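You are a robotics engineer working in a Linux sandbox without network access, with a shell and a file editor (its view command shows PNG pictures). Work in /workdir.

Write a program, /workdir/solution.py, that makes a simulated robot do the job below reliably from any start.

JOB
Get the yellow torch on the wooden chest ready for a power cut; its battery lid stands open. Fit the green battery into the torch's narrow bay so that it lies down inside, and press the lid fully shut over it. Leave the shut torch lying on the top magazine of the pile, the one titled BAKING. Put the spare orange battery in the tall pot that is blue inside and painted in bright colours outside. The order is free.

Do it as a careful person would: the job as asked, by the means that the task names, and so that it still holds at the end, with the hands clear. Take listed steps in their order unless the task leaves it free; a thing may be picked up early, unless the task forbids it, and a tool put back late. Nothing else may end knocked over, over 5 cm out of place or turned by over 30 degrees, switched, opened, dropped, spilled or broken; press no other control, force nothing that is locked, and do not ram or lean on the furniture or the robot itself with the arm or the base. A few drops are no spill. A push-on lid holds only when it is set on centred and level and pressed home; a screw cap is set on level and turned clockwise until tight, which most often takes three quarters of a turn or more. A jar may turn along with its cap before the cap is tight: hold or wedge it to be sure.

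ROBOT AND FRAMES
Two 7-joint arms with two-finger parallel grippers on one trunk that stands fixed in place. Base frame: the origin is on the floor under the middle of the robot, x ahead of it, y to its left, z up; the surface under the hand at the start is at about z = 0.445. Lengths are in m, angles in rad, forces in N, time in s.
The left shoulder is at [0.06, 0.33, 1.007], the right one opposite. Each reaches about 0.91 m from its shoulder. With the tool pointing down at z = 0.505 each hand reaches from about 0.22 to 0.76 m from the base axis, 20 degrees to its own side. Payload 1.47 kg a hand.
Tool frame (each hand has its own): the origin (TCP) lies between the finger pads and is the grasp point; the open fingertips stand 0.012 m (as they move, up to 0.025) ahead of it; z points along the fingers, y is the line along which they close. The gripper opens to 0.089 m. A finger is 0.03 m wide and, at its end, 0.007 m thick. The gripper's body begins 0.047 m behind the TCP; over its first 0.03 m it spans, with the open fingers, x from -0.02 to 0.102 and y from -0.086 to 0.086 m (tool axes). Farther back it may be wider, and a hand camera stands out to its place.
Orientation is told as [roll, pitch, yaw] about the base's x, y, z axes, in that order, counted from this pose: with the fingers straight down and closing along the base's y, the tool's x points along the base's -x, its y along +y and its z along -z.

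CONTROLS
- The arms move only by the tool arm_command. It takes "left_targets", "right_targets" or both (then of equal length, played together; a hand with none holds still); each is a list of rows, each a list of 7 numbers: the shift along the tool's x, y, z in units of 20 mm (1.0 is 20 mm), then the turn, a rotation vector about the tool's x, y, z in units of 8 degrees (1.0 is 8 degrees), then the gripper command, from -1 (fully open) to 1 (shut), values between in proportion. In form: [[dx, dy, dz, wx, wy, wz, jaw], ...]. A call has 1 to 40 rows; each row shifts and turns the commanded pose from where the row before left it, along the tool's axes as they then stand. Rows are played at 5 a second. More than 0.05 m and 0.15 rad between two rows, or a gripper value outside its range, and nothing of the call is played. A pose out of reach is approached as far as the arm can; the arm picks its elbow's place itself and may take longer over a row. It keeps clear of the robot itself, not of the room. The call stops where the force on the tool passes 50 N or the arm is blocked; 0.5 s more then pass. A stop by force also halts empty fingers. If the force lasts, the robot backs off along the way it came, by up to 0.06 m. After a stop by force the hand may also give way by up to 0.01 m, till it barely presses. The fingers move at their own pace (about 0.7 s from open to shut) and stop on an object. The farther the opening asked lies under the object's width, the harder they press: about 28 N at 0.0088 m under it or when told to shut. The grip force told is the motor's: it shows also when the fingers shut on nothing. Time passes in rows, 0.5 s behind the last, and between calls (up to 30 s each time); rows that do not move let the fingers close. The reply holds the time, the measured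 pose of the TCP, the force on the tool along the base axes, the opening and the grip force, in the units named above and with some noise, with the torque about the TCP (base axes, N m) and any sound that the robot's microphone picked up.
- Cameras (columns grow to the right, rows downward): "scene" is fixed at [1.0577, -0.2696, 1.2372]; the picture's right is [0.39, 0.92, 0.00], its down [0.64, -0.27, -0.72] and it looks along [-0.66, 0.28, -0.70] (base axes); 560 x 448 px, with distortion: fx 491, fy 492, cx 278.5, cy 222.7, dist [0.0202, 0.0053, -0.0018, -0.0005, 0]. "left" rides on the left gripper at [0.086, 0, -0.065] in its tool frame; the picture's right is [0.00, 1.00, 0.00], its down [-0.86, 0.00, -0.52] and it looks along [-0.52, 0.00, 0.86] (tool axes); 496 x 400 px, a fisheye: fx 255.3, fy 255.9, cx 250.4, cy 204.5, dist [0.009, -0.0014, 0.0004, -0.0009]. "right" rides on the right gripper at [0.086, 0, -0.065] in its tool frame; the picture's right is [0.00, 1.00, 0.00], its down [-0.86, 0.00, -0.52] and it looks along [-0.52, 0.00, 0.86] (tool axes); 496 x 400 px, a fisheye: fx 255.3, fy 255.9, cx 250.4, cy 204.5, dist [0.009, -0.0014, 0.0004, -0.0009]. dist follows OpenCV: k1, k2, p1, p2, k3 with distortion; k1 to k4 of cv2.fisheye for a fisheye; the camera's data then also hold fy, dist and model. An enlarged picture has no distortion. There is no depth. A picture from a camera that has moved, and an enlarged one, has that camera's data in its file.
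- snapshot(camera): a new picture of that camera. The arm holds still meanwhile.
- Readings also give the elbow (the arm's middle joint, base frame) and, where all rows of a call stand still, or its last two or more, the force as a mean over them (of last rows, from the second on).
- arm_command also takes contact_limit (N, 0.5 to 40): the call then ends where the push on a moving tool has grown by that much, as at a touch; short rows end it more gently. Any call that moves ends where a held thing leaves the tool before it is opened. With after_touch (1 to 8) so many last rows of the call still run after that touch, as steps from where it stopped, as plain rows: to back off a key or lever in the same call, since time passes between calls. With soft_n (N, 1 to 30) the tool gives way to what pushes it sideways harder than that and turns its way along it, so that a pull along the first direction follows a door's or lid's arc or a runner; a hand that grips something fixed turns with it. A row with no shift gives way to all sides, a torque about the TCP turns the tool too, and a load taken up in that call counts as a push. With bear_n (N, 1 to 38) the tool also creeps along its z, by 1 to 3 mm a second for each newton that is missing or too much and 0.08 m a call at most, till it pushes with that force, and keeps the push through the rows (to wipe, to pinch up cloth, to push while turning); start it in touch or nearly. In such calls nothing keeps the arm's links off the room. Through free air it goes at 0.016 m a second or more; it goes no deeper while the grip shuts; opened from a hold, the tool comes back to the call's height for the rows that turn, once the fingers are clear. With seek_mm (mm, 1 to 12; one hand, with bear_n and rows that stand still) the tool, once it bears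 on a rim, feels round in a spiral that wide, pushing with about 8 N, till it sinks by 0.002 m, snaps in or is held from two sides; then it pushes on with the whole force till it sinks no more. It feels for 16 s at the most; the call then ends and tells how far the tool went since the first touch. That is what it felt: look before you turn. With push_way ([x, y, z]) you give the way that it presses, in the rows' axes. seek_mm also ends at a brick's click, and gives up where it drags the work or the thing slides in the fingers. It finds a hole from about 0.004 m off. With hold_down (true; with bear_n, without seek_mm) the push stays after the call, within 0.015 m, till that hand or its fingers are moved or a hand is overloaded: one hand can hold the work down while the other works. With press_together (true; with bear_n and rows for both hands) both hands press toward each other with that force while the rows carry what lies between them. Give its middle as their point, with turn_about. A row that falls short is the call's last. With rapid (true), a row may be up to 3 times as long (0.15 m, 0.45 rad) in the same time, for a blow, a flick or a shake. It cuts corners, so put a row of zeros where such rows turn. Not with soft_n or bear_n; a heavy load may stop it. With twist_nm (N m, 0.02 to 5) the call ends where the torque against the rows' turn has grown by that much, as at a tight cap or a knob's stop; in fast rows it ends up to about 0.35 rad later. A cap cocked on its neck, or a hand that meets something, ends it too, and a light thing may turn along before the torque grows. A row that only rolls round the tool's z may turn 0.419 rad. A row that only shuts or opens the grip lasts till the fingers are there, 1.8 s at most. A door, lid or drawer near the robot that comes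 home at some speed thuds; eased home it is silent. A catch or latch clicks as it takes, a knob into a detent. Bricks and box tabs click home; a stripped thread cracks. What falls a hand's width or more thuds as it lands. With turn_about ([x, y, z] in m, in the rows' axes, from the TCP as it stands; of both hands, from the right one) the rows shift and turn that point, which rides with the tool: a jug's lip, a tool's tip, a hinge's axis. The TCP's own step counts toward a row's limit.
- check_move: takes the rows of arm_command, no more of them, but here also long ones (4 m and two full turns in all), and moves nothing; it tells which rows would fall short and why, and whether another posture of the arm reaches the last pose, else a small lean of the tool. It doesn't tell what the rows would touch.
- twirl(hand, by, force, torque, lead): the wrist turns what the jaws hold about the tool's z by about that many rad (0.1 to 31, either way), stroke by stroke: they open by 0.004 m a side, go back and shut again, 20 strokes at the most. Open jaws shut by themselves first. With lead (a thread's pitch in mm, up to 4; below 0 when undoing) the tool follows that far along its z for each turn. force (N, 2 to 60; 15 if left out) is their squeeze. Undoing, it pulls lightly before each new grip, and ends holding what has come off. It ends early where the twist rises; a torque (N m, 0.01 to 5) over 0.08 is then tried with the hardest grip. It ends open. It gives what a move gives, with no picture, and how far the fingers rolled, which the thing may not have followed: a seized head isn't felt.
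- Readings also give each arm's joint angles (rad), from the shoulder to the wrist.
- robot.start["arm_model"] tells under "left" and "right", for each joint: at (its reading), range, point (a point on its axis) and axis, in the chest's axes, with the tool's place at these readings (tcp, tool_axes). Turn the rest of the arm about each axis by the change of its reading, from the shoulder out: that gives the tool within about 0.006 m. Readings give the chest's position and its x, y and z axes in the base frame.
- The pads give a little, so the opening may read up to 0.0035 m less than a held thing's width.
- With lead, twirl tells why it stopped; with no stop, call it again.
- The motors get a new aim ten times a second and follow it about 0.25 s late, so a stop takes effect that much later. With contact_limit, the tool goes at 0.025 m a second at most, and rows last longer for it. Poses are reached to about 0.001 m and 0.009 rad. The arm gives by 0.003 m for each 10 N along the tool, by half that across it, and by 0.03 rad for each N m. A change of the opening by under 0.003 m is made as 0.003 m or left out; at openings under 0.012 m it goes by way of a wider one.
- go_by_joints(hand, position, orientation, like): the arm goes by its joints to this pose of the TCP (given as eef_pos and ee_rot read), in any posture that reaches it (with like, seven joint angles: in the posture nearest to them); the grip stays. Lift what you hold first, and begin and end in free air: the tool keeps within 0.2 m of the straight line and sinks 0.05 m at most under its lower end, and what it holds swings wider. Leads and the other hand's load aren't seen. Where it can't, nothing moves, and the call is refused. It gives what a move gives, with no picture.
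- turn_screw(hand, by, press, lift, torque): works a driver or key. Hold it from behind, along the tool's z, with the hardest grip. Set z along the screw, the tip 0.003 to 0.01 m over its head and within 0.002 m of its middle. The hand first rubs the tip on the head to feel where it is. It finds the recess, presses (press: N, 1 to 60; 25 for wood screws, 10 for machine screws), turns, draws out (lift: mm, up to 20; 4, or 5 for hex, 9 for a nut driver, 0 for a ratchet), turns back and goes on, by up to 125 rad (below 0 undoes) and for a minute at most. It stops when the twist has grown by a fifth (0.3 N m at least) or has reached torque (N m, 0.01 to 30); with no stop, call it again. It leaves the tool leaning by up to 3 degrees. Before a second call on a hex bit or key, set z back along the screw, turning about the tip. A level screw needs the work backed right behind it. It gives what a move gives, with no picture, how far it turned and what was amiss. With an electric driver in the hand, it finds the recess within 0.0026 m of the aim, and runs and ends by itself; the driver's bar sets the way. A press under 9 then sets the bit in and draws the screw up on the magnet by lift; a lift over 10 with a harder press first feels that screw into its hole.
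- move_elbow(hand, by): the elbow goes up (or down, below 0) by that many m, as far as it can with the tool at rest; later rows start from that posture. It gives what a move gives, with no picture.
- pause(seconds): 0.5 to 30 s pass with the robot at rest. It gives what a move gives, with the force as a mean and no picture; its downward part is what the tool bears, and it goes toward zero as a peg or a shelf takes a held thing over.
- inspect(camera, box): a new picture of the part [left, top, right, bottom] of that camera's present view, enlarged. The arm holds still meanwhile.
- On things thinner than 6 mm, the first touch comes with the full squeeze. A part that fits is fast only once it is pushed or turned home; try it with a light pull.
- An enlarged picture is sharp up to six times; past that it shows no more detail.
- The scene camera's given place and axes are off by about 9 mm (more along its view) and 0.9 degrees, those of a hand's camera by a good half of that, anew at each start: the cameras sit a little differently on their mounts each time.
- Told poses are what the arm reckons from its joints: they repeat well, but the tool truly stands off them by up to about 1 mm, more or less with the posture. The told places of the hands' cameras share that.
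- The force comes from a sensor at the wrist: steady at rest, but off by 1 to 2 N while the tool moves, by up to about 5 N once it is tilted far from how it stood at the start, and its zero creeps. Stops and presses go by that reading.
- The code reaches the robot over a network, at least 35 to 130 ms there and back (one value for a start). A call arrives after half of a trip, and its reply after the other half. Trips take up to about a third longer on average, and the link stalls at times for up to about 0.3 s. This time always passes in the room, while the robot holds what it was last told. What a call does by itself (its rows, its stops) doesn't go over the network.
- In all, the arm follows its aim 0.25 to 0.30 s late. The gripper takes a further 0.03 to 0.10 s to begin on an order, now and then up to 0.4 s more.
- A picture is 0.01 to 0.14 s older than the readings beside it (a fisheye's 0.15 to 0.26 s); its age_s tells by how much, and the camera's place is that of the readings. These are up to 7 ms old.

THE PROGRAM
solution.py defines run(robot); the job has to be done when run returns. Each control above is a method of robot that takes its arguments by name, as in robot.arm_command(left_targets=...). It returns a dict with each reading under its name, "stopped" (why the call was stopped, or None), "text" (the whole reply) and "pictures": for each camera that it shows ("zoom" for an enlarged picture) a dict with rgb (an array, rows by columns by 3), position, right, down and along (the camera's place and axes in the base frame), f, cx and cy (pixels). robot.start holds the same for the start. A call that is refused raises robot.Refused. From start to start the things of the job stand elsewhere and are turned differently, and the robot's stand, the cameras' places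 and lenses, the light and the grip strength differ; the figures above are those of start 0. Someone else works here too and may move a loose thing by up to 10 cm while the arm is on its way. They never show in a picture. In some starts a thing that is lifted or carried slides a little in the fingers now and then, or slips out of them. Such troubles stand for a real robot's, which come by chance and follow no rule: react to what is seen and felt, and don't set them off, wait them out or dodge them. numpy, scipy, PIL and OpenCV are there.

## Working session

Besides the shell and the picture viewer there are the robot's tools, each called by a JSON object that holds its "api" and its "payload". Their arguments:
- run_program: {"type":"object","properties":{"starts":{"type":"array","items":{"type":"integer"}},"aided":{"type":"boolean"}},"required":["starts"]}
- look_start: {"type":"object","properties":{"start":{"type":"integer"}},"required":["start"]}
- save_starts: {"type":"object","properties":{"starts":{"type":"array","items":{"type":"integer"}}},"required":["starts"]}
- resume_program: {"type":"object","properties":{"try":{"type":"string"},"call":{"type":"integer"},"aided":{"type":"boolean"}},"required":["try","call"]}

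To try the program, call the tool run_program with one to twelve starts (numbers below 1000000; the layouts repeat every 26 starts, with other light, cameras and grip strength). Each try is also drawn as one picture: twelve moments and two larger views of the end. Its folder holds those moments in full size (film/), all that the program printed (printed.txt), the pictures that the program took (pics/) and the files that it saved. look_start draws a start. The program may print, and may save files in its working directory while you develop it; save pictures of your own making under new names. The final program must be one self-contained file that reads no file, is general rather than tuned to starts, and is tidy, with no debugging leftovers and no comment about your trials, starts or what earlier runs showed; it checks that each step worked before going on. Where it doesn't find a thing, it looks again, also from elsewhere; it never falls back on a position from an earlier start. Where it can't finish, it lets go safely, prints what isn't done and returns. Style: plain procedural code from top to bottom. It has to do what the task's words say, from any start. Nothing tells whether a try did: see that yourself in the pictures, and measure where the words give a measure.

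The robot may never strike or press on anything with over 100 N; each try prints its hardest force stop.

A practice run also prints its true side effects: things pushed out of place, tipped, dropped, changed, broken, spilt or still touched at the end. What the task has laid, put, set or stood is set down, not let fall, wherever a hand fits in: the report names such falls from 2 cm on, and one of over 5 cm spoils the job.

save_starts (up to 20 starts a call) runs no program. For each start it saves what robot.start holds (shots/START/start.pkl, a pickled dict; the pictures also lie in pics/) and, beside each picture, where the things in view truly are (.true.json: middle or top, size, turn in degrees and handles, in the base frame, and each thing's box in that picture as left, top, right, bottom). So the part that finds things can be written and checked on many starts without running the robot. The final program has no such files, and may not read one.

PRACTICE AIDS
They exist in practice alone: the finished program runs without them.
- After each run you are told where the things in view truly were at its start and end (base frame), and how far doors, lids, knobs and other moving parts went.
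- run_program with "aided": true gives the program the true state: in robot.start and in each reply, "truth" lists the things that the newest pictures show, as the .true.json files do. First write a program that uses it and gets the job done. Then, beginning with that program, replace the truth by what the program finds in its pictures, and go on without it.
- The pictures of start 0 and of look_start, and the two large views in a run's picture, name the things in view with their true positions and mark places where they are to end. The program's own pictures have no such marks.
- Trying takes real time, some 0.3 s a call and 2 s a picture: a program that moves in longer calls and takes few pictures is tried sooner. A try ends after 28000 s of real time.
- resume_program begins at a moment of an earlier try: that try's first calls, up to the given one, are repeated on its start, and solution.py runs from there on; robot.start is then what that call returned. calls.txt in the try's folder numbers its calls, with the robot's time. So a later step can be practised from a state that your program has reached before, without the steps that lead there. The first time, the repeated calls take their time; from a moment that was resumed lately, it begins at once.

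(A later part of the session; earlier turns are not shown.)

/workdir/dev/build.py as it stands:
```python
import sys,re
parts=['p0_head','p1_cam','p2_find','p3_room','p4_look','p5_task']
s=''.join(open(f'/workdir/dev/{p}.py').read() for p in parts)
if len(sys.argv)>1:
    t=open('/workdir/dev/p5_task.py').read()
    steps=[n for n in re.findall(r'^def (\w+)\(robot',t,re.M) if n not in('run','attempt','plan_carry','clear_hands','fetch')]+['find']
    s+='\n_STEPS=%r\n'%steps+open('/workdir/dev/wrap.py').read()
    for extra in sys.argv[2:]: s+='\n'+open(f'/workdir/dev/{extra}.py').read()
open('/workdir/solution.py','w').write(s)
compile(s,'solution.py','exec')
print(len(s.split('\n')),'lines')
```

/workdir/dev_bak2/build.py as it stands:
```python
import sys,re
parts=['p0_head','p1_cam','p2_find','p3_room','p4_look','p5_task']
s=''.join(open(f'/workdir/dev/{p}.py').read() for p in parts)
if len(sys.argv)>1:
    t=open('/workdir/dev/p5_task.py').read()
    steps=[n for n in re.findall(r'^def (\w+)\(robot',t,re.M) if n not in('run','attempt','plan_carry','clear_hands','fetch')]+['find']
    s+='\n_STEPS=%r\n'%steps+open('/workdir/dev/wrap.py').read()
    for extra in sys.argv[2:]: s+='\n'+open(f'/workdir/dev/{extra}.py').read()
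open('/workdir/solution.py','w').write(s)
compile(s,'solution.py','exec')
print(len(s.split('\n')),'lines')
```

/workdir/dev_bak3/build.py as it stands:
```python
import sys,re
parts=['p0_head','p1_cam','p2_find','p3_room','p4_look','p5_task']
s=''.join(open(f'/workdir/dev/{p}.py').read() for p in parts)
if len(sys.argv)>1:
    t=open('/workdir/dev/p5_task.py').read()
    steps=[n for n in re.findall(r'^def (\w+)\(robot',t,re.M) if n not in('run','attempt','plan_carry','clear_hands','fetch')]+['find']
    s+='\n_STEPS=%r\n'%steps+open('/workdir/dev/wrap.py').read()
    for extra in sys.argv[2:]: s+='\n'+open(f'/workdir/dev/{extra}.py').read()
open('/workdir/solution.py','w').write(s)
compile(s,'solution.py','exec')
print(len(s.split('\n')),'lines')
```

View /workdir/runs/023_start60/film.png

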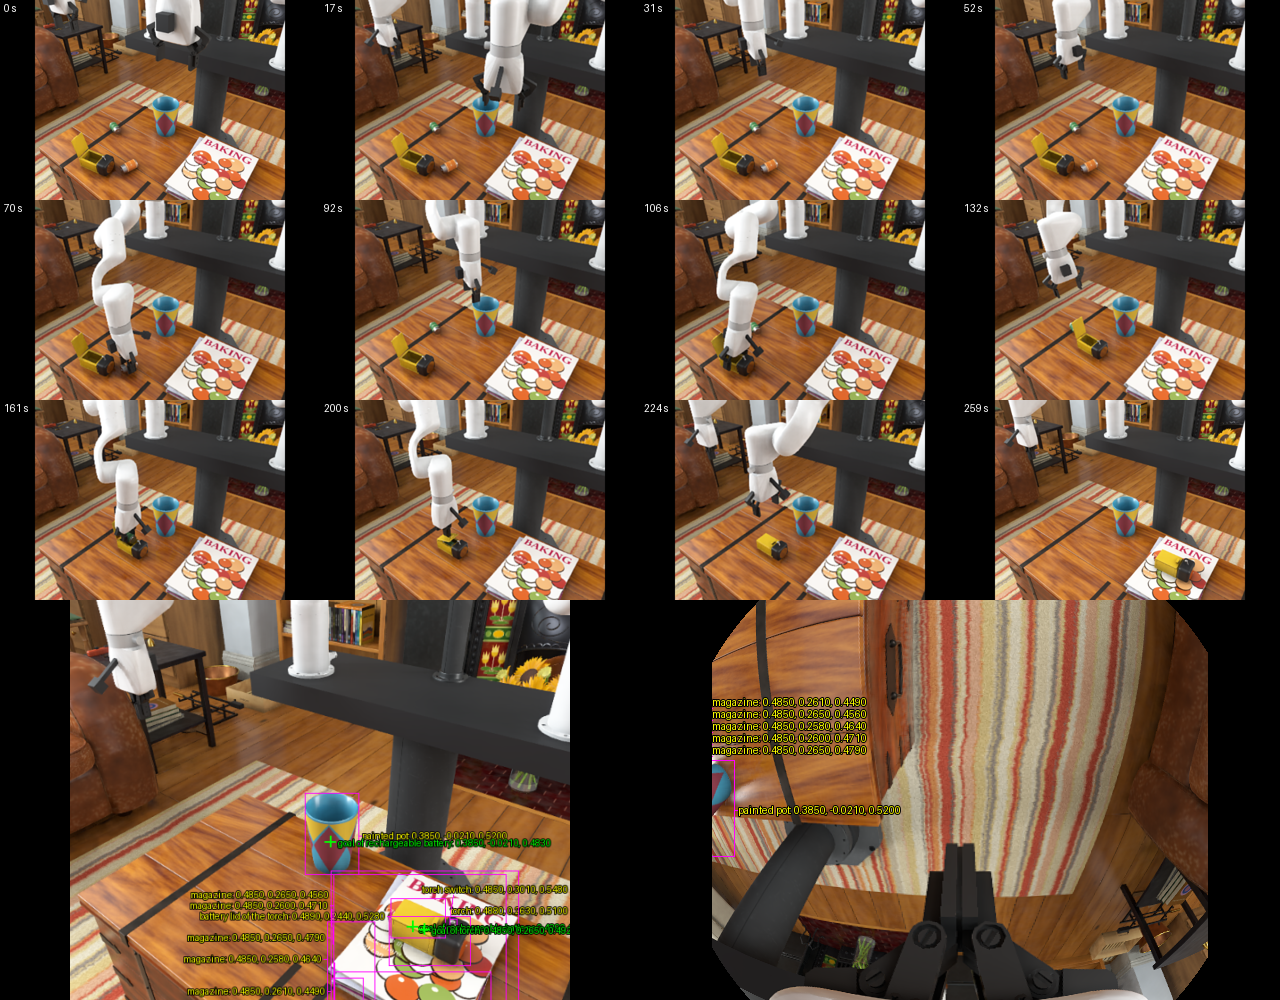

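```bash
cd /workdir; ls runs/023_start60 runs/023_start60/pics | head -80; cat runs/023_start60/printed.txt; sed -n 1,200p runs/023_start63/calls.txt | cut -c1-200 | tail -60
```

```text
runs/023_start60:
calls.txt
film
film.png
pics
printed.txt
solution.py

runs/023_start60/pics:
000_left.json
000_left.png
000_right.json
000_right.png
000_scene.json
000_scene.png
006_left.json
006_left.png
011_left.json
011_left.png
015_left.json
015_left.png
020_left.json
020_left.png
028_right.json
028_right.png
033_right.json
033_right.png
037_right.json
037_right.png
042_right.json
042_right.png
049_right.json
049_right.png
053_right.json
053_right.png
054_zoom.json
054_zoom.png
064_right.json
064_right.png
075_right.json
075_right.png
081_right.json
081_right.png
084_right.json
084_right.png
102_right.json
102_right.png
103_zoom.json
103_zoom.png
109_right.json
109_right.png
112_right.json
112_right.png
113_zoom.json
113_zoom.png
124_right.json
124_right.png
125_zoom.json
125_zoom.png
128_right.json
128_right.png
129_zoom.json
129_zoom.png
142_right.json
142_right.png
143_zoom.json
143_zoom.png
153_right.json
153_right.png
162_right.json
162_right.png
176_left.json
176_left.png
179_left.json
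179_left.png
197_left.json
197_left.png
The job is done.
91 130.4 s arm_command
92 132.0 s arm_command
93 133.5 s arm_command
94 135.1 s arm_command
95 136.5 s arm_command
96 136.6 s check_move
97 138.2 s arm_command
98 139.4 s pause
99 139.5 s snapshot
100 139.7 s inspect
101 141.2 s arm_command
102 142.6 s arm_command
103 144.6 s arm_command
104 152.1 s arm_command
105 153.6 s arm_command
106 153.7 s check_move
107 155.5 s arm_command
108 156.7 s pause
109 156.8 s snapshot
110 158.3 s arm_command
111 160.8 s arm_command
112 166.4 s arm_command
113 168.0 s arm_command
114 168.1 s check_move
115 169.9 s arm_command
116 171.1 s pause
117 171.2 s snapshot
118 173.1 s arm_command
119 174.5 s arm_command
120 178.3 s arm_command
121 180.7 s arm_command
122 182.2 s arm_command
123 183.4 s arm_command
124 186.7 s go_by_joints
125 186.8 s check_move
126 186.8 s check_move
127 191.6 s arm_command
128 192.8 s pause
129 192.9 s snapshot
130 194.4 s arm_command
131 195.6 s pause
132 195.7 s snapshot
133 196.8 s arm_command
134 201.0 s arm_command
135 202.8 s arm_command
136 204.2 s arm_command
137 204.3 s check_move
138 208.2 s arm_command
139 208.3 s check_move
140 212.1 s arm_command
141 216.1 s arm_command
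142 217.3 s pause
143 218.5 s arm_command
144 220.1 s arm_command
145 221.5 s arm_command
146 222.6 s arm_command
147 223.7 s pause
148 223.8 s snapshot
149 224.9 s arm_command
150 226.2 s go_by_joints
```

```bash
cd /workdir && python dev/build.py dev && cat dev/lg.sh
```

```text
1438 lines
#!/bin/bash
# lg.sh RUN from-pattern [n] : compact log
sed -n "/$2/,\$p" /workdir/runs/$1/log.txt | grep -v '== \(let_go\|come_over\|carry_low\)\|search \(pot\|orange\|pile\)' | sed -E 's/ +/ /g; s/stopped in row ([0-9]+) \([a-z]+ hand\): (.{22}).*(\[heard.*)?/STOP\1 \2/; s/ p\[[^ ]* [^ ]* [^ ]*//; s/, / /g' | cut -c1-170 | head -${3:-60}
```

{"api": "run_program", "payload": {"starts": [54,55,58,59,61,62], "aided": true}}

```text
start 54: the program ran to its end; ended at 216 s after 150 calls; force stops 0; side effects: none; picture: runs/024_start54/film.png
truly, at the start (base frame, m): rechargeable battery middle [0.616, -0.262, 0.461], turned 138.0 degrees; battery bay of the torch top [0.292, -0.071, 0.45], turned 132.0 degrees; battery lid of the torch middle [0.256, -0.104, 0.532], turned to 100.0 degrees (shut 0.0, open 100.0); torch middle [0.307, -0.058, 0.473], turned 132.0 degrees; magazine middle [0.435, 0.198, 0.479], turned 91.0 degrees; rechargeable battery middle [0.523, -0.157, 0.461], turned -97.0 degrees; painted pot middle [0.349, -0.289, 0.52], turned -77.0 degrees; magazine middle [0.435, 0.193, 0.471], turned 98.0 degrees; torch switch middle [0.336, -0.032, 0.51], turned to -0.0 degrees (shut 0.0, open 50.0); magazine middle [0.435, 0.191, 0.464], turned 90.0 degrees; magazine middle [0.435, 0.198, 0.456], turned 96.0 degrees; chest lid middle [0.49, 0.19, 0.428], turned to -0.0 degrees (shut 0.0, open 98.0); magazine middle [0.435, 0.194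, 0.449], turned 94.0 degrees
truly, at the end (base frame, m): rechargeable battery middle [0.441, 0.174, 0.503], turned -176.0 degrees; battery bay of the torch top [0.44, 0.174, 0.487], turned -176.0 degrees; battery lid of the torch middle [0.439, 0.175, 0.528], turned to -0.0 degrees (shut 0.0, open 100.0); torch middle [0.438, 0.194, 0.51], turned -176.0 degrees; magazine middle [0.435, 0.198, 0.479], turned 91.0 degrees; painted pot middle [0.349, -0.289, 0.52], turned -77.0 degrees; tv remote mute key middle [0.402, 0.454, 0.466], slid to -0.0 (shut 0.0, open 0.002); tv remote middle [0.42, 0.454, 0.455], turned 90.0 degrees; tv remote channel up key middle [0.368, 0.454, 0.466], slid to -0.0 (shut 0.0, open 0.002); tv remote power key middle [0.332, 0.454, 0.466], slid to -0.0 (shut 0.0, open 0.002); torch switch middle [0.436, 0.232, 0.548], turned to -0.0 degrees (shut 0.0, open 50.0); magazine middle [0.435, 0.193, 0.471], turned 98.0 degrees; magazine middle [0.435, 0.198, 0.456], turned 96.0 degrees; magazine middle [0.435, 0.191, 0.464], turned 90.0 degrees; magazine middle [0.435, 0.194, 0.449], turned 94.0 degrees; chest lid middle [0.49, 0.19, 0.428], turned to -0.0 degrees (shut 0.0, open 98.0)
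truly, parts that move: battery lid of the torch turns from 0 (shut) to 100 (open) degrees: 100 at the start, -0 to 100 on the way, -0 at the end; torch switch turns from 0 (shut) to 50 (open) degrees: -0 at the start, -0 to -0 on the way, -0 at the end; chest lid turns from 0 (shut) to 98 (open) degrees: -0 at the start, -0 to -0 on the way, -0 at the end; tv remote mute key slides from 0 (shut) to 2 (open) mm: -0 at the start, -0 to -0 on the way, -0 at the end; tv remote channel up key slides from 0 (shut) to 2 (open) mm: -0 at the start, -0 to -0 on the way, -0 at the end; tv remote power key slides from 0 (shut) to 2 (open) mm: -0 at the start, -0 to -0 on the way, -0 at the end; disc player remote eject key slides from 0 (shut) to 2 (open) mm: -0 at the start, -0 to -0 on the way, -0 at the end; disc player remote stop key slides from 0 (shut) to 2 (open) mm: -0 at the start, -0 to -0 on the way, -0 at the end
The job is done.

start 55: the program ran to its end; ended at 207 s after 148 calls; force stops 1, the hardest at 50 N; side effects: none; picture: runs/024_start55/film.png
truly, at the start (base frame, m): rechargeable battery middle [0.551, -0.036, 0.461], turned 98.0 degrees; battery bay of the torch top [0.48, 0.115, 0.45], turned 80.0 degrees; battery lid of the torch middle [0.432, 0.123, 0.532], turned to 100.0 degrees (shut 0.0, open 100.0); torch middle [0.5, 0.111, 0.473], turned 80.0 degrees; magazine middle [0.535, 0.364, 0.479], turned 91.0 degrees; rechargeable battery middle [0.584, -0.165, 0.461], turned -167.0 degrees; painted pot middle [0.457, -0.181, 0.52], turned 4.0 degrees; torch switch middle [0.538, 0.105, 0.51], turned to -0.0 degrees (shut 0.0, open 50.0); magazine middle [0.535, 0.359, 0.471], turned 98.0 degrees; magazine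 middle [0.535, 0.357, 0.464], turned 90.0 degrees; magazine middle [0.535, 0.364, 0.456], turned 96.0 degrees; magazine middle [0.535, 0.36, 0.449], turned 94.0 degrees
truly, at the end (base frame, m): rechargeable battery middle [0.535, 0.385, 0.503], turned 3.0 degrees; battery bay of the torch top [0.532, 0.385, 0.487], turned 3.0 degrees; battery lid of the torch middle [0.532, 0.384, 0.528], turned to -0.0 degrees (shut 0.0, open 100.0); torch middle [0.533, 0.365, 0.51], turned 3.0 degrees; magazine middle [0.535, 0.364, 0.479], turned 91.0 degrees; painted pot middle [0.457, -0.181, 0.52], turned 4.0 degrees; tv remote channel up key middle [0.468, 0.62, 0.466], slid to -0.0 (shut 0.0, open 0.002); tv remote power key middle [0.432, 0.62, 0.466], slid to -0.0 (shut 0.0, open 0.002); tv remote mute key middle [0.502, 0.62, 0.466], slid to -0.0 (shut 0.0, open 0.002); torch switch middle [0.536, 0.326, 0.548], turned to -0.0 degrees (shut 0.0, open 50.0); tv remote middle [0.52, 0.62, 0.455], turned 90.0 degrees; disc player remote play key middle [0.452, 0.71, 0.466], slid to -0.0 (shut 0.0, open 0.002); magazine middle [0.535, 0.359, 0.471], turned 98.0 degrees; disc player remote stop key middle [0.488, 0.71, 0.466], slid to -0.0 (shut 0.0, open 0.002); disc player remote eject key middle [0.522, 0.71, 0.466], slid to -0.0 (shut 0.0, open 0.002); magazine middle [0.535, 0.357, 0.464], turned 90.0 degrees
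truly, parts that move: battery lid of the torch turns from 0 (shut) to 100 (open) degrees: 100 at the start, -0 to 100 on the way, -0 at the end; torch switch turns from 0 (shut) to 50 (open) degrees: -0 at the start, -0 to -0 on the way, -0 at the end; chest lid turns from 0 (shut) to 98 (open) degrees: -0 at the start, -0 to -0 on the way, -0 at the end; tv remote channel up key slides from 0 (shut) to 2 (open) mm: -0 at the start, -0 to -0 on the way, -0 at the end; tv remote power key slides from 0 (shut) to 2 (open) mm: -0 at the start, -0 to -0 on the way, -0 at the end; tv remote mute key slides from 0 (shut) to 2 (open) mm: -0 at the start, -0 to -0 on the way, -0 at the end; disc player remote play key slides from 0 (shut) to 2 (open) mm: -0 at the start, -0 to -0 on the way, -0 at the end; disc player remote stop key slides from 0 (shut) to 2 (open) mm: -0 at the start, -0 to -0 on the way, -0 at the end
The job is done.

start 58: the program ran to its end; ended at 263 s after 182 calls; force stops 0; side effects: none; picture: runs/024_start58/film.png
truly, at the start (base frame, m): rechargeable battery middle [0.541, -0.237, 0.461], turned 82.0 degrees; battery bay of the torch top [0.386, 0.003, 0.45], turned -121.0 degrees; battery lid of the torch middle [0.428, -0.022, 0.532], turned to 100.0 degrees (shut 0.0, open 100.0); torch middle [0.369, 0.013, 0.473], turned -121.0 degrees; magazine middle [0.477, 0.244, 0.479], turned 91.0 degrees; rechargeable battery middle [0.512, -0.102, 0.461], turned 23.0 degrees; painted pot middle [0.335, -0.163, 0.52], turned 121.0 degrees; magazine middle [0.477, 0.239, 0.471], turned 98.0 degrees; magazine middle [0.477, 0.237, 0.464], turned 90.0 degrees; magazine middle [0.477, 0.244, 0.456], turned 96.0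 degrees; magazine middle [0.477, 0.24, 0.449], turned 94.0 degrees
truly, at the end (base frame, m): rechargeable battery middle [0.472, 0.266, 0.503], turned 3.0 degrees; battery bay of the torch top [0.475, 0.266, 0.487], turned 3.0 degrees; battery lid of the torch middle [0.475, 0.265, 0.528], turned to -0.0 degrees (shut 0.0, open 100.0); torch middle [0.476, 0.246, 0.51], turned 3.0 degrees; magazine middle [0.477, 0.244, 0.479], turned 91.0 degrees; painted pot middle [0.335, -0.163, 0.52], turned 121.0 degrees; tv remote mute key middle [0.444, 0.5, 0.466], slid to -0.0 (shut 0.0, open 0.002); tv remote channel up key middle [0.41, 0.5, 0.466], slid to -0.0 (shut 0.0, open 0.002); disc player remote eject key middle [0.464, 0.59, 0.466], slid to -0.0 (shut 0.0, open 0.002); disc player remote stop key middle [0.43, 0.59, 0.466], slid to -0.0 (shut 0.0, open 0.002); tv remote middle [0.462, 0.5, 0.455], turned 90.0 degrees; disc player remote play key middle [0.394, 0.59, 0.466], slid to -0.0 (shut 0.0, open 0.002); tv remote power key middle [0.374, 0.5, 0.466], slid to -0.0 (shut 0.0, open 0.002); disc player remote middle [0.482, 0.59, 0.455], turned 90.0 degrees; torch switch middle [0.478, 0.208, 0.548], turned to -0.0 degrees (shut 0.0, open 50.0); magazine middle [0.477, 0.239, 0.471], turned 98.0 degrees
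truly, parts that move: battery lid of the torch turns from 0 (shut) to 100 (open) degrees: 100 at the start, -0 to 100 on the way, -0 at the end; torch switch turns from 0 (shut) to 50 (open) degrees: -0 at the start, -0 to -0 on the way, -0 at the end; chest lid turns from 0 (shut) to 98 (open) degrees: -0 at the start, -0 to -0 on the way, -0 at the end; tv remote mute key slides from 0 (shut) to 2 (open) mm: -0 at the start, -0 to -0 on the way, -0 at the end; tv remote channel up key slides from 0 (shut) to 2 (open) mm: -0 at the start, -0 to -0 on the way, -0 at the end; tv remote power key slides from 0 (shut) to 2 (open) mm: -0 at the start, -0 to -0 on the way, -0 at the end; disc player remote eject key slides from 0 (shut) to 2 (open) mm: -0 at the start, -0 to -0 on the way, -0 at the end; disc player remote stop key slides from 0 (shut) to 2 (open) mm: -0 at the start, -0 to -0 on the way, -0 at the end
pot_orange: the fingers did not close on the orange
The job is done.

start 59: the program ran to its end; ended at 210 s after 150 calls; force stops 0; side effects: none; picture: runs/024_start59/film.png
truly, at the start (base frame, m): rechargeable battery middle [0.607, -0.115, 0.461], turned 67.0 degrees; battery bay of the torch top [0.439, 0.034, 0.45], turned 15.0 degrees; battery lid of the torch middle [0.426, 0.081, 0.532], turned to 100.0 degrees (shut 0.0, open 100.0); torch middle [0.444, 0.015, 0.473], turned 15.0 degrees; magazine middle [0.535, 0.305, 0.479], turned 91.0 degrees; rechargeable battery middle [0.452, -0.292, 0.461], turned 158.0 degrees; painted pot middle [0.633, -0.236, 0.52], turned -112.0 degrees; magazine middle [0.535, 0.3, 0.471], turned 98.0 degrees; magazine middle [0.535, 0.298, 0.464], turned 90.0 degrees; magazine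 middle [0.535, 0.305, 0.456], turned 96.0 degrees; magazine middle [0.535, 0.301, 0.449], turned 94.0 degrees; chest lid middle [0.59, 0.14, 0.428], turned to -0.0 degrees (shut 0.0, open 98.0); torch switch middle [0.454, -0.023, 0.51], turned to -0.0 degrees (shut 0.0, open 50.0)
truly, at the end (base frame, m): rechargeable battery middle [0.537, 0.325, 0.504], turned 4.0 degrees; battery bay of the torch top [0.535, 0.325, 0.487], turned 4.0 degrees; battery lid of the torch middle [0.535, 0.324, 0.528], turned to -0.0 degrees (shut 0.0, open 100.0); torch middle [0.536, 0.305, 0.51], turned 4.0 degrees; magazine middle [0.535, 0.305, 0.479], turned 91.0 degrees; rechargeable battery middle [0.629, -0.234, 0.465], turned 144.0 degrees; painted pot middle [0.633, -0.236, 0.52], turned -112.0 degrees; tv remote channel up key middle [0.468, 0.561, 0.466], slid to -0.0 (shut 0.0, open 0.002); tv remote power key middle [0.432, 0.561, 0.466], slid to -0.0 (shut 0.0, open 0.002); tv remote mute key middle [0.502, 0.561, 0.466], slid to -0.0 (shut 0.0, open 0.002); tv remote middle [0.52, 0.561, 0.455], turned 90.0 degrees; disc player remote play key middle [0.452, 0.651, 0.466], slid to -0.0 (shut 0.0, open 0.002); disc player remote stop key middle [0.488, 0.651, 0.466], slid to -0.0 (shut 0.0, open 0.002); disc player remote eject key middle [0.522, 0.651, 0.466], slid to -0.0 (shut 0.0, open 0.002); disc player remote middle [0.54, 0.651, 0.455], turned 90.0 degrees; torch switch middle [0.539, 0.267, 0.548], turned to -0.0 degrees (shut 0.0, open 50.0)
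truly, parts that move: battery lid of the torch turns from 0 (shut) to 100 (open) degrees: 100 at the start, -0 to 100 on the way, -0 at the end; chest lid turns from 0 (shut) to 98 (open) degrees: -0 at the start, -0 to -0 on the way, -0 at the end; torch switch turns from 0 (shut) to 50 (open) degrees: -0 at the start, -0 to -0 on the way, -0 at the end; tv remote channel up key slides from 0 (shut) to 2 (open) mm: -0 at the start, -0 to -0 on the way, -0 at the end; tv remote power key slides from 0 (shut) to 2 (open) mm: -0 at the start, -0 to -0 on the way, -0 at the end; tv remote mute key slides from 0 (shut) to 2 (open) mm: -0 at the start, -0 to -0 on the way, -0 at the end; disc player remote stop key slides from 0 (shut) to 2 (open) mm: -0 at the start, -0 to -0 on the way, -0 at the end; disc player remote eject key slides from 0 (shut) to 2 (open) mm: -0 at the start, -0 to -0 on the way, -0 at the end
The job is done.

start 61: the program ran to its end; ended at 233 s after 146 calls; force stops 0; side effects: none; picture: runs/024_start61/film.png
truly, at the start (base frame, m): rechargeable battery middle [0.714, -0.212, 0.461], turned -144.0 degrees; battery bay of the torch top [0.566, -0.076, 0.45], turned 82.0 degrees; battery lid of the torch middle [0.518, -0.069, 0.532], turned to 100.0 degrees (shut 0.0, open 100.0); torch middle [0.586, -0.078, 0.473], turned 82.0 degrees; magazine middle [0.447, 0.194, 0.479], turned 91.0 degrees; rechargeable battery middle [0.596, -0.301, 0.461], turned -86.0 degrees; painted pot middle [0.35, -0.088, 0.52], turned -83.0 degrees; magazine middle [0.447, 0.189, 0.471], turned 98.0 degrees
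truly, at the end (base frame, m): rechargeable battery middle [0.447, 0.171, 0.503], turned -177.0 degrees; battery bay of the torch top [0.45, 0.171, 0.487], turned -177.0 degrees; battery lid of the torch middle [0.45, 0.173, 0.528], turned to -0.0 degrees (shut 0.0, open 100.0); torch middle [0.449, 0.191, 0.51], turned -177.0 degrees; magazine middle [0.447, 0.194, 0.479], turned 91.0 degrees; rechargeable battery middle [0.351, -0.089, 0.465], turned -97.0 degrees; painted pot middle [0.35, -0.088, 0.52], turned -83.0 degrees; disc player remote eject key middle [0.434, 0.54, 0.466], slid to -0.0 (shut 0.0, open 0.002); disc player remote stop key middle [0.4, 0.54, 0.466], slid to -0.0 (shut 0.0, open 0.002); disc player remote middle [0.452, 0.54, 0.455], turned 90.0 degrees; tv remote mute key middle [0.414, 0.45, 0.466], slid to -0.0 (shut 0.0, open 0.002); disc player remote play key middle [0.364, 0.54, 0.466], slid to -0.0 (shut 0.0, open 0.002); tv remote channel up key middle [0.38, 0.45, 0.466], slid to -0.0 (shut 0.0, open 0.002); tv remote middle [0.432, 0.45, 0.455], turned 90.0 degrees; tv remote power key middle [0.344, 0.45, 0.466], slid to -0.0 (shut 0.0, open 0.002); torch switch middle [0.447, 0.23, 0.548], turned to -0.0 degrees (shut 0.0, open 50.0)
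truly, parts that move: battery lid of the torch turns from 0 (shut) to 100 (open) degrees: 100 at the start, -0 to 100 on the way, -0 at the end; chest lid turns from 0 (shut) to 98 (open) degrees: -0 at the start, -0 to -0 on the way, -0 at the end; torch switch turns from 0 (shut) to 50 (open) degrees: -0 at the start, -0 to -0 on the way, -0 at the end; tv remote mute key slides from 0 (shut) to 2 (open) mm: -0 at the start, -0 to -0 on the way, -0 at the end; tv remote channel up key slides from 0 (shut) to 2 (open) mm: -0 at the start, -0 to -0 on the way, -0 at the end; tv remote power key slides from 0 (shut) to 2 (open) mm: -0 at the start, -0 to -0 on the way, -0 at the end; disc player remote eject key slides from 0 (shut) to 2 (open) mm: -0 at the start, -0 to -0 on the way, -0 at the end; disc player remote stop key slides from 0 (shut) to 2 (open) mm: -0 at the start, -0 to -0 on the way, -0 at the end
The job is done.

start 62: the program ran to its end; ended at 338 s after 220 calls; force stops 0; side effects: none; picture: runs/024_start62/film.png
truly, at the start (base frame, m): rechargeable battery middle [0.535, -0.227, 0.461], turned -129.0 degrees; battery bay of the torch top [0.589, -0.084, 0.45], turned -74.0 degrees; battery lid of the torch middle [0.636, -0.07, 0.532], turned to 100.0 degrees (shut 0.0, open 100.0); torch middle [0.57, -0.089, 0.473], turned -74.0 degrees; magazine middle [0.535, 0.166, 0.479], turned 91.0 degrees; rechargeable battery middle [0.719, -0.144, 0.461], turned -125.0 degrees; painted pot middle [0.414, -0.181, 0.52], turned 92.0 degrees; magazine middle [0.535, 0.161, 0.471], turned 98.0 degrees; magazine middle [0.535, 0.159, 0.464], turned 90.0 degrees; magazine middle [0.535, 0.166, 0.456], turned 96.0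 degrees; magazine middle [0.535, 0.162, 0.449], turned 94.0 degrees; chest lid middle [0.59, 0.19, 0.428], turned to -0.0 degrees (shut 0.0, open 98.0); torch switch middle [0.532, -0.1, 0.51], turned to -0.0 degrees (shut 0.0, open 50.0)
truly, at the end (base frame, m): rechargeable battery middle [0.53, 0.184, 0.503], turned 2.0 degrees; battery bay of the torch top [0.533, 0.184, 0.487], turned 2.0 degrees; battery lid of the torch middle [0.533, 0.182, 0.528], turned to -0.0 degrees (shut 0.0, open 100.0); torch middle [0.534, 0.164, 0.51], turned 2.0 degrees; magazine middle [0.535, 0.166, 0.479], turned 91.0 degrees; painted pot middle [0.414, -0.181, 0.52], turned 92.0 degrees; disc player remote play key middle [0.452, 0.512, 0.466], slid to -0.0 (shut 0.0, open 0.002); disc player remote stop key middle [0.488, 0.512, 0.466], slid to -0.0 (shut 0.0, open 0.002); disc player remote eject key middle [0.522, 0.512, 0.466], slid to -0.0 (shut 0.0, open 0.002); tv remote channel up key middle [0.468, 0.422, 0.466], slid to -0.0 (shut 0.0, open 0.002); tv remote power key middle [0.432, 0.422, 0.466], slid to -0.0 (shut 0.0, open 0.002); disc player remote middle [0.54, 0.512, 0.455], turned 90.0 degrees; tv remote mute key middle [0.502, 0.422, 0.466], slid to -0.0 (shut 0.0, open 0.002); tv remote middle [0.52, 0.422, 0.455], turned 90.0 degrees; torch switch middle [0.535, 0.125, 0.548], turned to -0.0 degrees (shut 0.0, open 50.0)
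truly, parts that move: battery lid of the torch turns from 0 (shut) to 100 (open) degrees: 100 at the start, -0 to 100 on the way, -0 at the end; chest lid turns from 0 (shut) to 98 (open) degrees: -0 at the start, -0 to -0 on the way, -0 at the end; torch switch turns from 0 (shut) to 50 (open) degrees: -0 at the start, -0 to -0 on the way, -0 at the end; tv remote mute key slides from 0 (shut) to 2 (open) mm: -0 at the start, -0 to -0 on the way, -0 at the end; tv remote channel up key slides from 0 (shut) to 2 (open) mm: -0 at the start, -0 to -0 on the way, -0 at the end; tv remote power key slides from 0 (shut) to 2 (open) mm: -0 at the start, -0 to -0 on the way, -0 at the end; disc player remote play key slides from 0 (shut) to 2 (open) mm: -0 at the start, -0 to -0 on the way, -0 at the end; disc player remote stop key slides from 0 (shut) to 2 (open) mm: -0 at the start, -0 to -0 on the way, -0 at the end
fit_green: the green needs another grip where it lies
The job is done.
```

```bash
cd /workdir; grep -h mount runs/024*/log.txt; echo; dev/lg.sh 024_start58 '== pot_orange' 40; echo; dev/lg.sh 024_start55 '== shut_lid' 30
```

```text
  20.2   mount [-3.6 8.6 5.5 | 0.0 0.1 -0.6] 609
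  45.2   mount [1.2 -2.1 -1.6 | -0.1 0.1 -0.3] 863
  20.2   mount [-2.5 -1.0 10.5 | -0.0 -0.3 0.4] 567
  45.8   mount [0.6 -2.5 3.2 | 0.3 0.5 0.5] 619
  20.5   mount [-0.7 -0.3 16.1 | -0.1 0.1 0.2] 417
  45.5   mount [-0.9 -6.3 10.5 | -0.3 -0.2 -0.1] 881
  20.0   mount [1.6 -1.7 5.1 | -0.2 -0.0 -0.1] 426
  45.0   mount [3.6 2.1 -6.5 | -0.2 -0.2 0.5] 791
  21.3   mount [2.2 1.5 -11.1 | -0.0 -0.1 0.2] 612
  47.8   mount [-0.8 -0.1 -0.3 | 0.0 0.4 -0.3] 961
  20.4   mount [0.7 1.6 6.4 | -0.1 0.7 -0.1] 396
  46.1   mount [-0.2 -1.2 0.5 | -0.5 0.4 0.2] 451

 45.5 == pot_orange
 45.5 plan orange ('right' '[0.0 0.0 13.5 | -0.0 0.0 0.0]' 'end' '[334.9 -162.3 569.0 | -240.0 0.0 0.0]') 0.0s
 45.5 == pick_up right orange
 52.0 #38 r n6 [512.6 -101.1 659.1 | -248.3 -0.1 0.1] F [-0.1 -0.1 0.1] w 0.0888 q(20,41,6,117,-11,22,103) 
 53.2 #40 truth r[0.541 -0.237 0.461]/82.0/0 lid 100.0 t[0.369 0.013 0.473]/-121.0/0 r[0.512 -0.102 0.461]/23.0/0
 53.2 search torch 1 0.89 [370.5 10.2 445.0 | 328.6 0.0 0.0] err(2.8 -1.6 0.0 | -0.4) tilt 0 0.1s
 53.2 search green 1 0.81 [541.2 -231.8 460.7 | 175.3 0.0 0.0] err(0.6 -5.1 -0.3 | 3.3) tilt 0 0.1s
 55.2 #41 r n4 [512.2 -101.2 533.7 | -247.0 -0.2 0.0] F [-0.3 0.1 -0.1] w 0.05 q(23,62,3,106,-11,12,102) 
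 56.4 #43 truth r[0.541 -0.237 0.461]/82.0/0 lid 100.0 t[0.369 0.013 0.473]/-121.0/0 r[0.512 -0.102 0.461]/23.0/0
 56.4 fit pale 1.00 1.00 [510.9 -101.6 461.0 | 112.9 0.0 0.0] change [0.4 1.3 0.3 | 2.7 0.0 0.0] err(0.7 0.8 -0.0 | -0.1) tilt 0
 57.5 #45 r n1 [510.6 -101.6 519.4 | -246.9 -0.2 0.0] F [-0.2 -0.4 0.1] w 0.05 q(23,64,2,105,-11,11,102) 
 57.5 == grasp right orange
 60.5 #46 r n12 [510.7 -101.5 473.9 | -247.0 -0.2 0.0] F [-0.2 -0.4 -0.1] w 0.05 q(23,73,2,98,-13,10,104) 
 61.6 #47 r n1 [510.4 -101.6 473.7 | -247.0 -0.2 0.0] F [-0.3 -0.4 0.0] w 0.0 q(23,73,2,98,-13,10,104) 
 61.6 !! grasp the fingers did not close on the orange
 61.6 !! pick_up the fingers did not close on the orange
 61.6 !! pot_orange the fingers did not close on the orange
 61.6 == take_stock
 61.6 == park_hands
 62.8 #48 r n1 [510.5 -101.7 473.8 | -247.0 -0.2 0.0] F [-0.4 -0.3 -0.2] w 0.05 q(23,73,2,98,-13,10,104) 
 64.2 #49 r n4 [510.3 -101.9 514.2 | -247.0 -0.2 0.0] F [-0.4 -0.1 -0.2] w 0.05 q(23,65,3,104,-13,11,103) 
 65.7 #50 r n4 [510.2 -101.4 659.8 | -246.9 -0.3 0.0] F [-0.3 -0.3 0.1] w 0.05 q(19,41,7,118,-12,22,102) 
 66.7 #51 r n2 [509.9 -101.8 719.6 | -246.9 -0.2 0.0] F [-0.2 -0.1 -0.5] w 0.05 q(18,32,9,120,-10,29,101) 
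 69.7 #52 joints r [459.2 -530.2 719.5 | -177.4 -0.1 0.1] q(-47,26,18,133,-19,24,-15) None
 75.3 #54 r n23 [489.7 -169.7 759.9 | -25.9 0.0 -0.2] F [-0.2 -0.3 0.0] w 0.0888 q(-35,34,55,128,-45,40,-102) 
 76.4 #56 truth r[0.541 -0.237 0.461]/82.0/0 lid 100.0 t[0.369 0.013 0.473]/-121.0/0 r[0.53 -0.168 0.461]/22.0/0
 79.9 #58 r n14 [499.6 -0.1 720.3 | -108.8 -0.2 -0.1] F [-0.2 -0.4 0.0] w 0.0888 q(6,44,33,107,-36,40,-11) 
 81.1 #60 truth r[0.541 -0.237 0.461]/82.0/0 lid 100.0 t[0.369 0.013 0.473]/-121.0/0 r[0.53 -0.168 0.461]/22.0/0
 84.8 #62 r n15 [559.7 -169.8 769.8 | -200.7 0.0 0.0] F [-0.2 -0.1 -0.1] w 0.0888 q(-0,29,19,115,-14,38,48) 
 85.9 #64 truth r[0.541 -0.237 0.461]/82.0/0 lid 100.0 t[0.369 0.013 0.473]/-121.0/0 r[0.53 -0.168 0.461]/22.0/0
 89.0 #66 r n12 [459.4 -240.0 709.4 | -269.2 -0.1 0.1] F [0.0 -0.3 0.1] w 0.0888 q(10,22,2,141,-3,17,104) 
 90.1 #68 truth r[0.541 -0.237 0.461]/82.0/0 lid 100.0 t[0.369 0.013 0.473]/-121.0/0 r[0.53 -0.168 0.461]/22.0/0
 90.1 search torch 4 0.88 [370.3 13.9 445.0 | 330.5 0.0 0.0] err(0.7 1.4 0.0 | 1.5) tilt 0 0.2s
 90.1 search green 4 0.94 [540.7 -234.7 460.7 | 171.6 0.0 0.0] err(0.7 -2.3 -0.3 | -0.4) tilt 0 0.2s
 90.1 == pot_orange
 90.1 plan orange ('right' '[0.0 0.0 13.5 | -0.0 0.0 0.0]' 'end' '[334.9 -162.3 569.0 | -240.0 0.0 0.0]') 0.0s
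 90.1 == pick_up right orange
 93.1 #71 r n5 [530.4 -167.2 659.5 | -247.5 0.1 0.1] F [-0.2 -0.3 -0.1] w 0.0888 q(12,40,6,119,-12,21,95) 
 94.2 #73 truth r[0.541 -0.237 0.461]/82.0/0 lid 100.0 t[0.369 0.013 0.473]/-121.0/0 r[0.53 -0.168 0.461]/22.0/0
 94.2 search torch 1 0.80 [367.9 11.9 445.0 | 330.9 0.0 0.0] err(-0.4 -1.5 0.0 | 1.9) tilt 0 0.1s

 136.2 == shut_lid
 138.3 #105 r n3 [466.8 117.6 659.5 | -188.6 -0.2 0.0] F [0.0 -0.2 0.0] w 0.0888 q(26,58,26,90,-34,41,76) 
 139.4 #107 truth r[0.482 0.119 0.466]/80.0/0 lid 100.0 t[0.501 0.112 0.473]/80.0/0 r[0.459 -0.181 0.465]/172.0/0
 139.4 search torch 1 0.95 [502.0 113.5 445.0 | 171.1 0.0 0.0] err(-0.7 -1.7 0.0 | 1.1) tilt 0 0.1s
 141.0 #108 r n1 [466.7 117.7 659.5 | -188.7 -0.2 0.0] F [-0.1 -0.4 -0.1] w 0.0 q(26,58,26,90,-34,41,76) 
 143.4 #109 r n9 [394.1 131.7 564.7 | -188.7 -0.2 0.0] F [0.4 -0.1 0.1] w 0.0 q(35,66,20,91,-39,29,87) 
 149.0 #110 r n25 [478.6 117.9 536.6 | -188.7 -0.2 0.0] F [0.0 -0.1 -0.2] w 0.0 q(31,77,20,74,-36,35,75) 
 150.6 #111 r n4 [478.0 117.3 659.8 | -188.7 -0.2 0.0] F [0.0 -0.1 -0.2] w 0.0 q(26,59,26,87,-34,41,75) 
 152.5 #113 r n3 [468.2 119.1 659.9 | -188.7 -0.2 0.0] F [0.3 -0.1 0.2] w 0.0888 q(27,58,25,89,-34,41,76) 
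 153.6 #115 truth r[0.482 0.119 0.466]/80.0/0 lid 20.4 t[0.501 0.112 0.473]/80.0/0 r[0.459 -0.181 0.465]/172.0/0
 153.6 search torch 1 0.91 [501.6 112.3 445.0 | 172.5 0.0 0.0] err(-0.5 -0.4 0.0 | 2.5) tilt 0 0.1s
 153.6 == press right
 155.2 #116 r n1 [467.7 119.3 659.5 | -188.7 -0.2 0.0] F [0.2 -0.3 -0.2] w 0.0 q(27,58,25,89,-34,41,76) 
 156.4 #117 r n3 [501.9 113.9 569.0 | -187.6 -0.3 -0.1] F [0.3 0.0 -0.1] w 0.0 q(28,74,23,74,-36,39,72) 
 160.2 #118 r n17 [501.6 114.0 529.3 | -187.7 -0.3 0.0] F [0.3 0.5 1.2] w 0.0 q(30,81,21,68,-36,38,71) STOP16 the force on the tool 
 162.7 #119 r n21 [502.8 113.8 525.6 | -187.7 -0.3 0.2] F [0.4 0.3 1.0] w 0.0 q(30,81,21,67,-36,37,71) STOP10 the force on the tool 
 164.3 #120 r n4 [503.0 114.1 660.0 | -187.7 -0.4 0.2] F [0.0 -0.2 -0.1] w 0.0 q(26,61,25,83,-32,43,71) 
 164.3 == lay_torch
 165.3 #121 r n2 [502.8 113.3 719.3 | -187.7 -0.4 0.2] F [0.1 0.0 -0.3] w 0.0 q(23,54,28,86,-31,48,70) 
 167.8 #122 joints r [459.7 -530.2 719.9 | -177.8 0.0 0.2] q(-48,26,20,133,-21,24,-14) None
 167.8 plan torch ('left' '[8.0 0.0 31.6 | -0.0 0.0 0.0]' 'end' '[533.1 372.1 514.1 | 93.3 0.0 0.0]') 0.0s
 167.8 == pick_up left torch
 171.2 #125 l n13 [495.1 113.4 660.7 | 172.7 0.1 0.1] F [-0.8 -0.2 -0.2] w 0.0888 q(8,40,16,121,-27,22,39) 
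 172.4 #127 truth r[0.483 0.121 0.466]/80.0/0 lid -0.0 t[0.503 0.114 0.473]/80.0/0 r[0.459 -0.181 0.465]/172.0/0
 172.4 search torch 1 0.92 [503.2 113.1 445.0 | 172.0 0.0 0.0] err(-0.3 0.8 0.0 | 2.0) tilt 0 0.1s
 173.8 #128 l n3 [497.2 113.4 562.3 | 172.1 0.1 0.0] F [-0.3 -0.4 0.3] w 0.0842 q(14,56,8,112,-31,14,41) 
 174.9 #130 truth r[0.483 0.121 0.466]/80.0/0 lid -0.0 t[0.503 0.114 0.473]/80.0/0 r[0.459 -0.181 0.465]/172.0/0
 174.9 search torch 1 0.86 [504.0 117.0 445.0 | 169.2 0.0 0.0] err(-0.4 -3.1 0.0 | -0.8) tilt 0 0.1s
 175.8 #131 l n1 [496.0 118.8 547.6 | 169.1 0.2 0.1] F [-0.2 0.3 0.0] w 0.0842 q(14,59,8,111,-32,12,39) 
 175.8 == grasp left torch
```

```bash
cd /workdir && grep -h 'passed its' runs/*/log.txt | cut -c1-420 | tail -8; echo; for r in runs/024* runs/017*; do echo $r; sed -n '/== shut_lid/,/== lay_torch/p' $r/log.txt | sed -n '/== press/,$p' | grep 'stopped in\|heard' | sed -E 's/q\([^)]*\)//; s/ +/ /g' | cut -c1-220; done
```

```text
 192.9    #156 r n9 [464.6 -241.6 562.7 | -214.3 0.0 1.0] F [-0.2, 0.4, 3.6] w 0.0314 stopped in row 8 (right hand): the force on the tool passed its limit at 60 N (the reading
 194.5 !! put_down the right hand was stopped: stopped in row 8 (right hand): the force on the tool passed its limit at 60 N (the readings are from after the stop); the commanded pose is now the measured one
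 199.0    #161 r n9 [459.6 -240.0 562.7 | -214.3 0.1 -0.1] F [-0.1, -0.6, 1.1] w 0.0314 stopped in row 7 (right hand): the force on the tool passed its limit at 50 N (the reading
 200.6 !! put_down the right hand was stopped: stopped in row 7 (right hand): the force on the tool passed its limit at 50 N (the readings are from after the stop); the commanded pose is now the measured one
 205.1    #166 r n9 [464.5 -241.5 562.9 | -214.5 0.1 1.1] F [-0.2, -0.6, 0.4] w 0.0314 stopped in row 8 (right hand): the force on the tool passed its limit at 67 N (the reading
 206.6 !! put_down the right hand was stopped: stopped in row 8 (right hand): the force on the tool passed its limit at 67 N (the readings are from after the stop); the commanded pose is now the measured one
 172.9    #123 r n21 [503.5 32.2 525.3 | -132.0 0.2 0.6] F [0.3, -0.3, 1.5] w 0.0 stopped in row 12 (right hand): the force on the tool passed its limit at 50 N (the readin heard: click
 162.7    #119 r n21 [502.8 113.8 525.6 | -187.7 -0.3 0.2] F [0.4, 0.3, 1.0] w 0.0 q(30,81,21,67,-36,37,71) stopped in row 10 (right hand): the force on the tool passed its limit at 50 N (the readings are from after the stop); the commanded pose is now the measured one heard: click

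runs/024_start54
 170.3 #120 r n17 [307.8 -59.6 527.7 | -135.2 -0.1 0.0] F [0.4, -0.8, 2.3] w 0.0 stopped in row 17 (right hand): the force on the tool changed by as much as was asked; the
 173.0 #121 r n20 [307.7 -59.1 524.0 | -135.2 -0.1 0.3] F [-0.9, -0.7, 1.5] w 0.0 stopped in row 10 (right hand): the force on the tool changed by as much as was asked; the heard: click
runs/024_start55
 160.2 #118 r n17 [501.6 114.0 529.3 | -187.7 -0.3 0.0] F [0.3, 0.5, 1.2] w 0.0 stopped in row 16 (right hand): the force on the tool changed by as much as was asked; the
 162.7 #119 r n21 [502.8 113.8 525.6 | -187.7 -0.3 0.2] F [0.4, 0.3, 1.0] w 0.0 stopped in row 10 (right hand): the force on the tool passed its limit at 50 N (the readings are from after the stop); the commanded pose is
runs/024_start58
 209.4 #152 r n17 [367.4 15.5 529.0 | -29.2 -0.2 0.1] F [-0.4, -0.9, 1.8] w 0.0 stopped in row 16 (right hand): the force on the tool changed by as much as was asked; the
 212.2 #153 r n21 [367.5 15.0 525.2 | -29.3 -0.2 0.1] F [-0.3, -1.5, 2.6] w 0.0 stopped in row 11 (right hand): the force on the tool changed by as much as was asked; the heard: click
runs/024_start59
 164.2 #120 r n17 [445.3 16.7 529.4 | -253.6 0.3 -0.1] F [-0.1, 0.2, 1.3] w 0.0 stopped in row 16 (right hand): the force on the tool changed by as much as was asked; the
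 167.1 #121 r n21 [445.2 16.7 525.3 | -253.7 0.3 0.2] F [-0.9, -0.8, 2.8] w 0.0 stopped in row 11 (right hand): the force on the tool changed by as much as was asked; the heard: click
runs/024_start61
 186.8 #118 r n17 [586.6 -78.1 528.9 | -186.2 -0.1 0.1] F [-0.6, 0.4, 0.9] w 0.0 stopped in row 16 (right hand): the force on the tool changed by as much as was asked; the
 190.2 #119 r n21 [590.6 -77.3 525.0 | -186.3 -0.2 0.6] F [-1.4, -0.3, 1.2] w 0.0 stopped in row 13 (right hand): the force on the tool changed by as much as was asked; the heard: click
runs/024_start62
 286.8 #190 r n17 [545.9 -77.6 529.7 | 0.5 0.1 0.2] F [0.9, -0.1, 1.3] w 0.0 stopped in row 16 (right hand): the force on the tool changed by as much as was asked; the
 290.0 #191 r n22 [546.0 -76.7 525.8 | 0.6 0.1 0.2] F [0.9, 0.0, 1.0] w 0.0 stopped in row 13 (right hand): the force on the tool changed by as much as was asked; the heard: click
runs/017_start26
 164.7 #119 r n17 [471.0 50.9 529.4 | -22.5 0.2 -0.0] F [1.2, 0.0, 1.6] w 0.0 stopped in row 16 (right hand): the force on the tool changed by as much as was asked; the
 168.0 #120 r n21 [471.2 51.9 525.3 | -22.5 0.2 -0.0] F [0.8, 0.7, 1.0] w 0.0 stopped in row 13 (right hand): the force on the tool changed by as much as was asked; the heard: click
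runs/017_start27
 177.1 #124 r n17 [510.9 -30.7 529.7 | -173.6 0.2 0.0] F [0.2, -0.2, 1.8] w 0.0 stopped in row 16 (right hand): the force on the tool changed by as much as was asked; the
 180.3 #125 r n22 [511.8 -29.7 525.7 | -173.7 0.1 0.5] F [0.3, -0.2, 1.2] w 0.0 stopped in row 13 (right hand): the force on the tool changed by as much as was asked; the heard: click
runs/017_start28
 407.4 #288 r n17 [342.9 -106.0 529.1 | -156.7 0.2 0.1] F [0.2, -0.2, 2.4] w 0.0 stopped in row 16 (right hand): the force on the tool changed by as much as was asked; the
 410.3 #289 r n21 [343.6 -105.6 525.1 | -156.7 0.3 0.5] F [-0.2, -0.7, 2.2] w 0.0 stopped in row 12 (right hand): the force on the tool changed by as much as was asked; the heard: click
runs/017_start31
 186.6 #126 r n17 [517.7 -91.6 529.3 | 13.8 0.1 0.0] F [-0.4, 0.3, 1.2] w 0.0 stopped in row 16 (right hand): the force on the tool changed by as much as was asked; the
 189.4 #127 r n21 [516.9 -92.0 525.2 | 13.8 -0.1 0.5] F [-1.3, -0.3, 3.1] w 0.0 stopped in row 11 (right hand): the force on the tool changed by as much as was asked; the heard: click
runs/017_start34
runs/017_start36
runs/017_start37
runs/017_start38
 181.9 #122 r n17 [537.6 56.9 529.6 | -263.1 -0.2 0.0] F [-1.0, 0.0, 2.0] w 0.0 stopped in row 16 (right hand): the force on the tool changed by as much as was asked; the
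 185.3 #123 r n22 [540.1 57.3 525.8 | -263.3 -0.4 0.2] F [-1.0, -0.7, 2.5] w 0.0 stopped in row 14 (right hand): the force on the tool changed by as much as was asked; the heard: click
```

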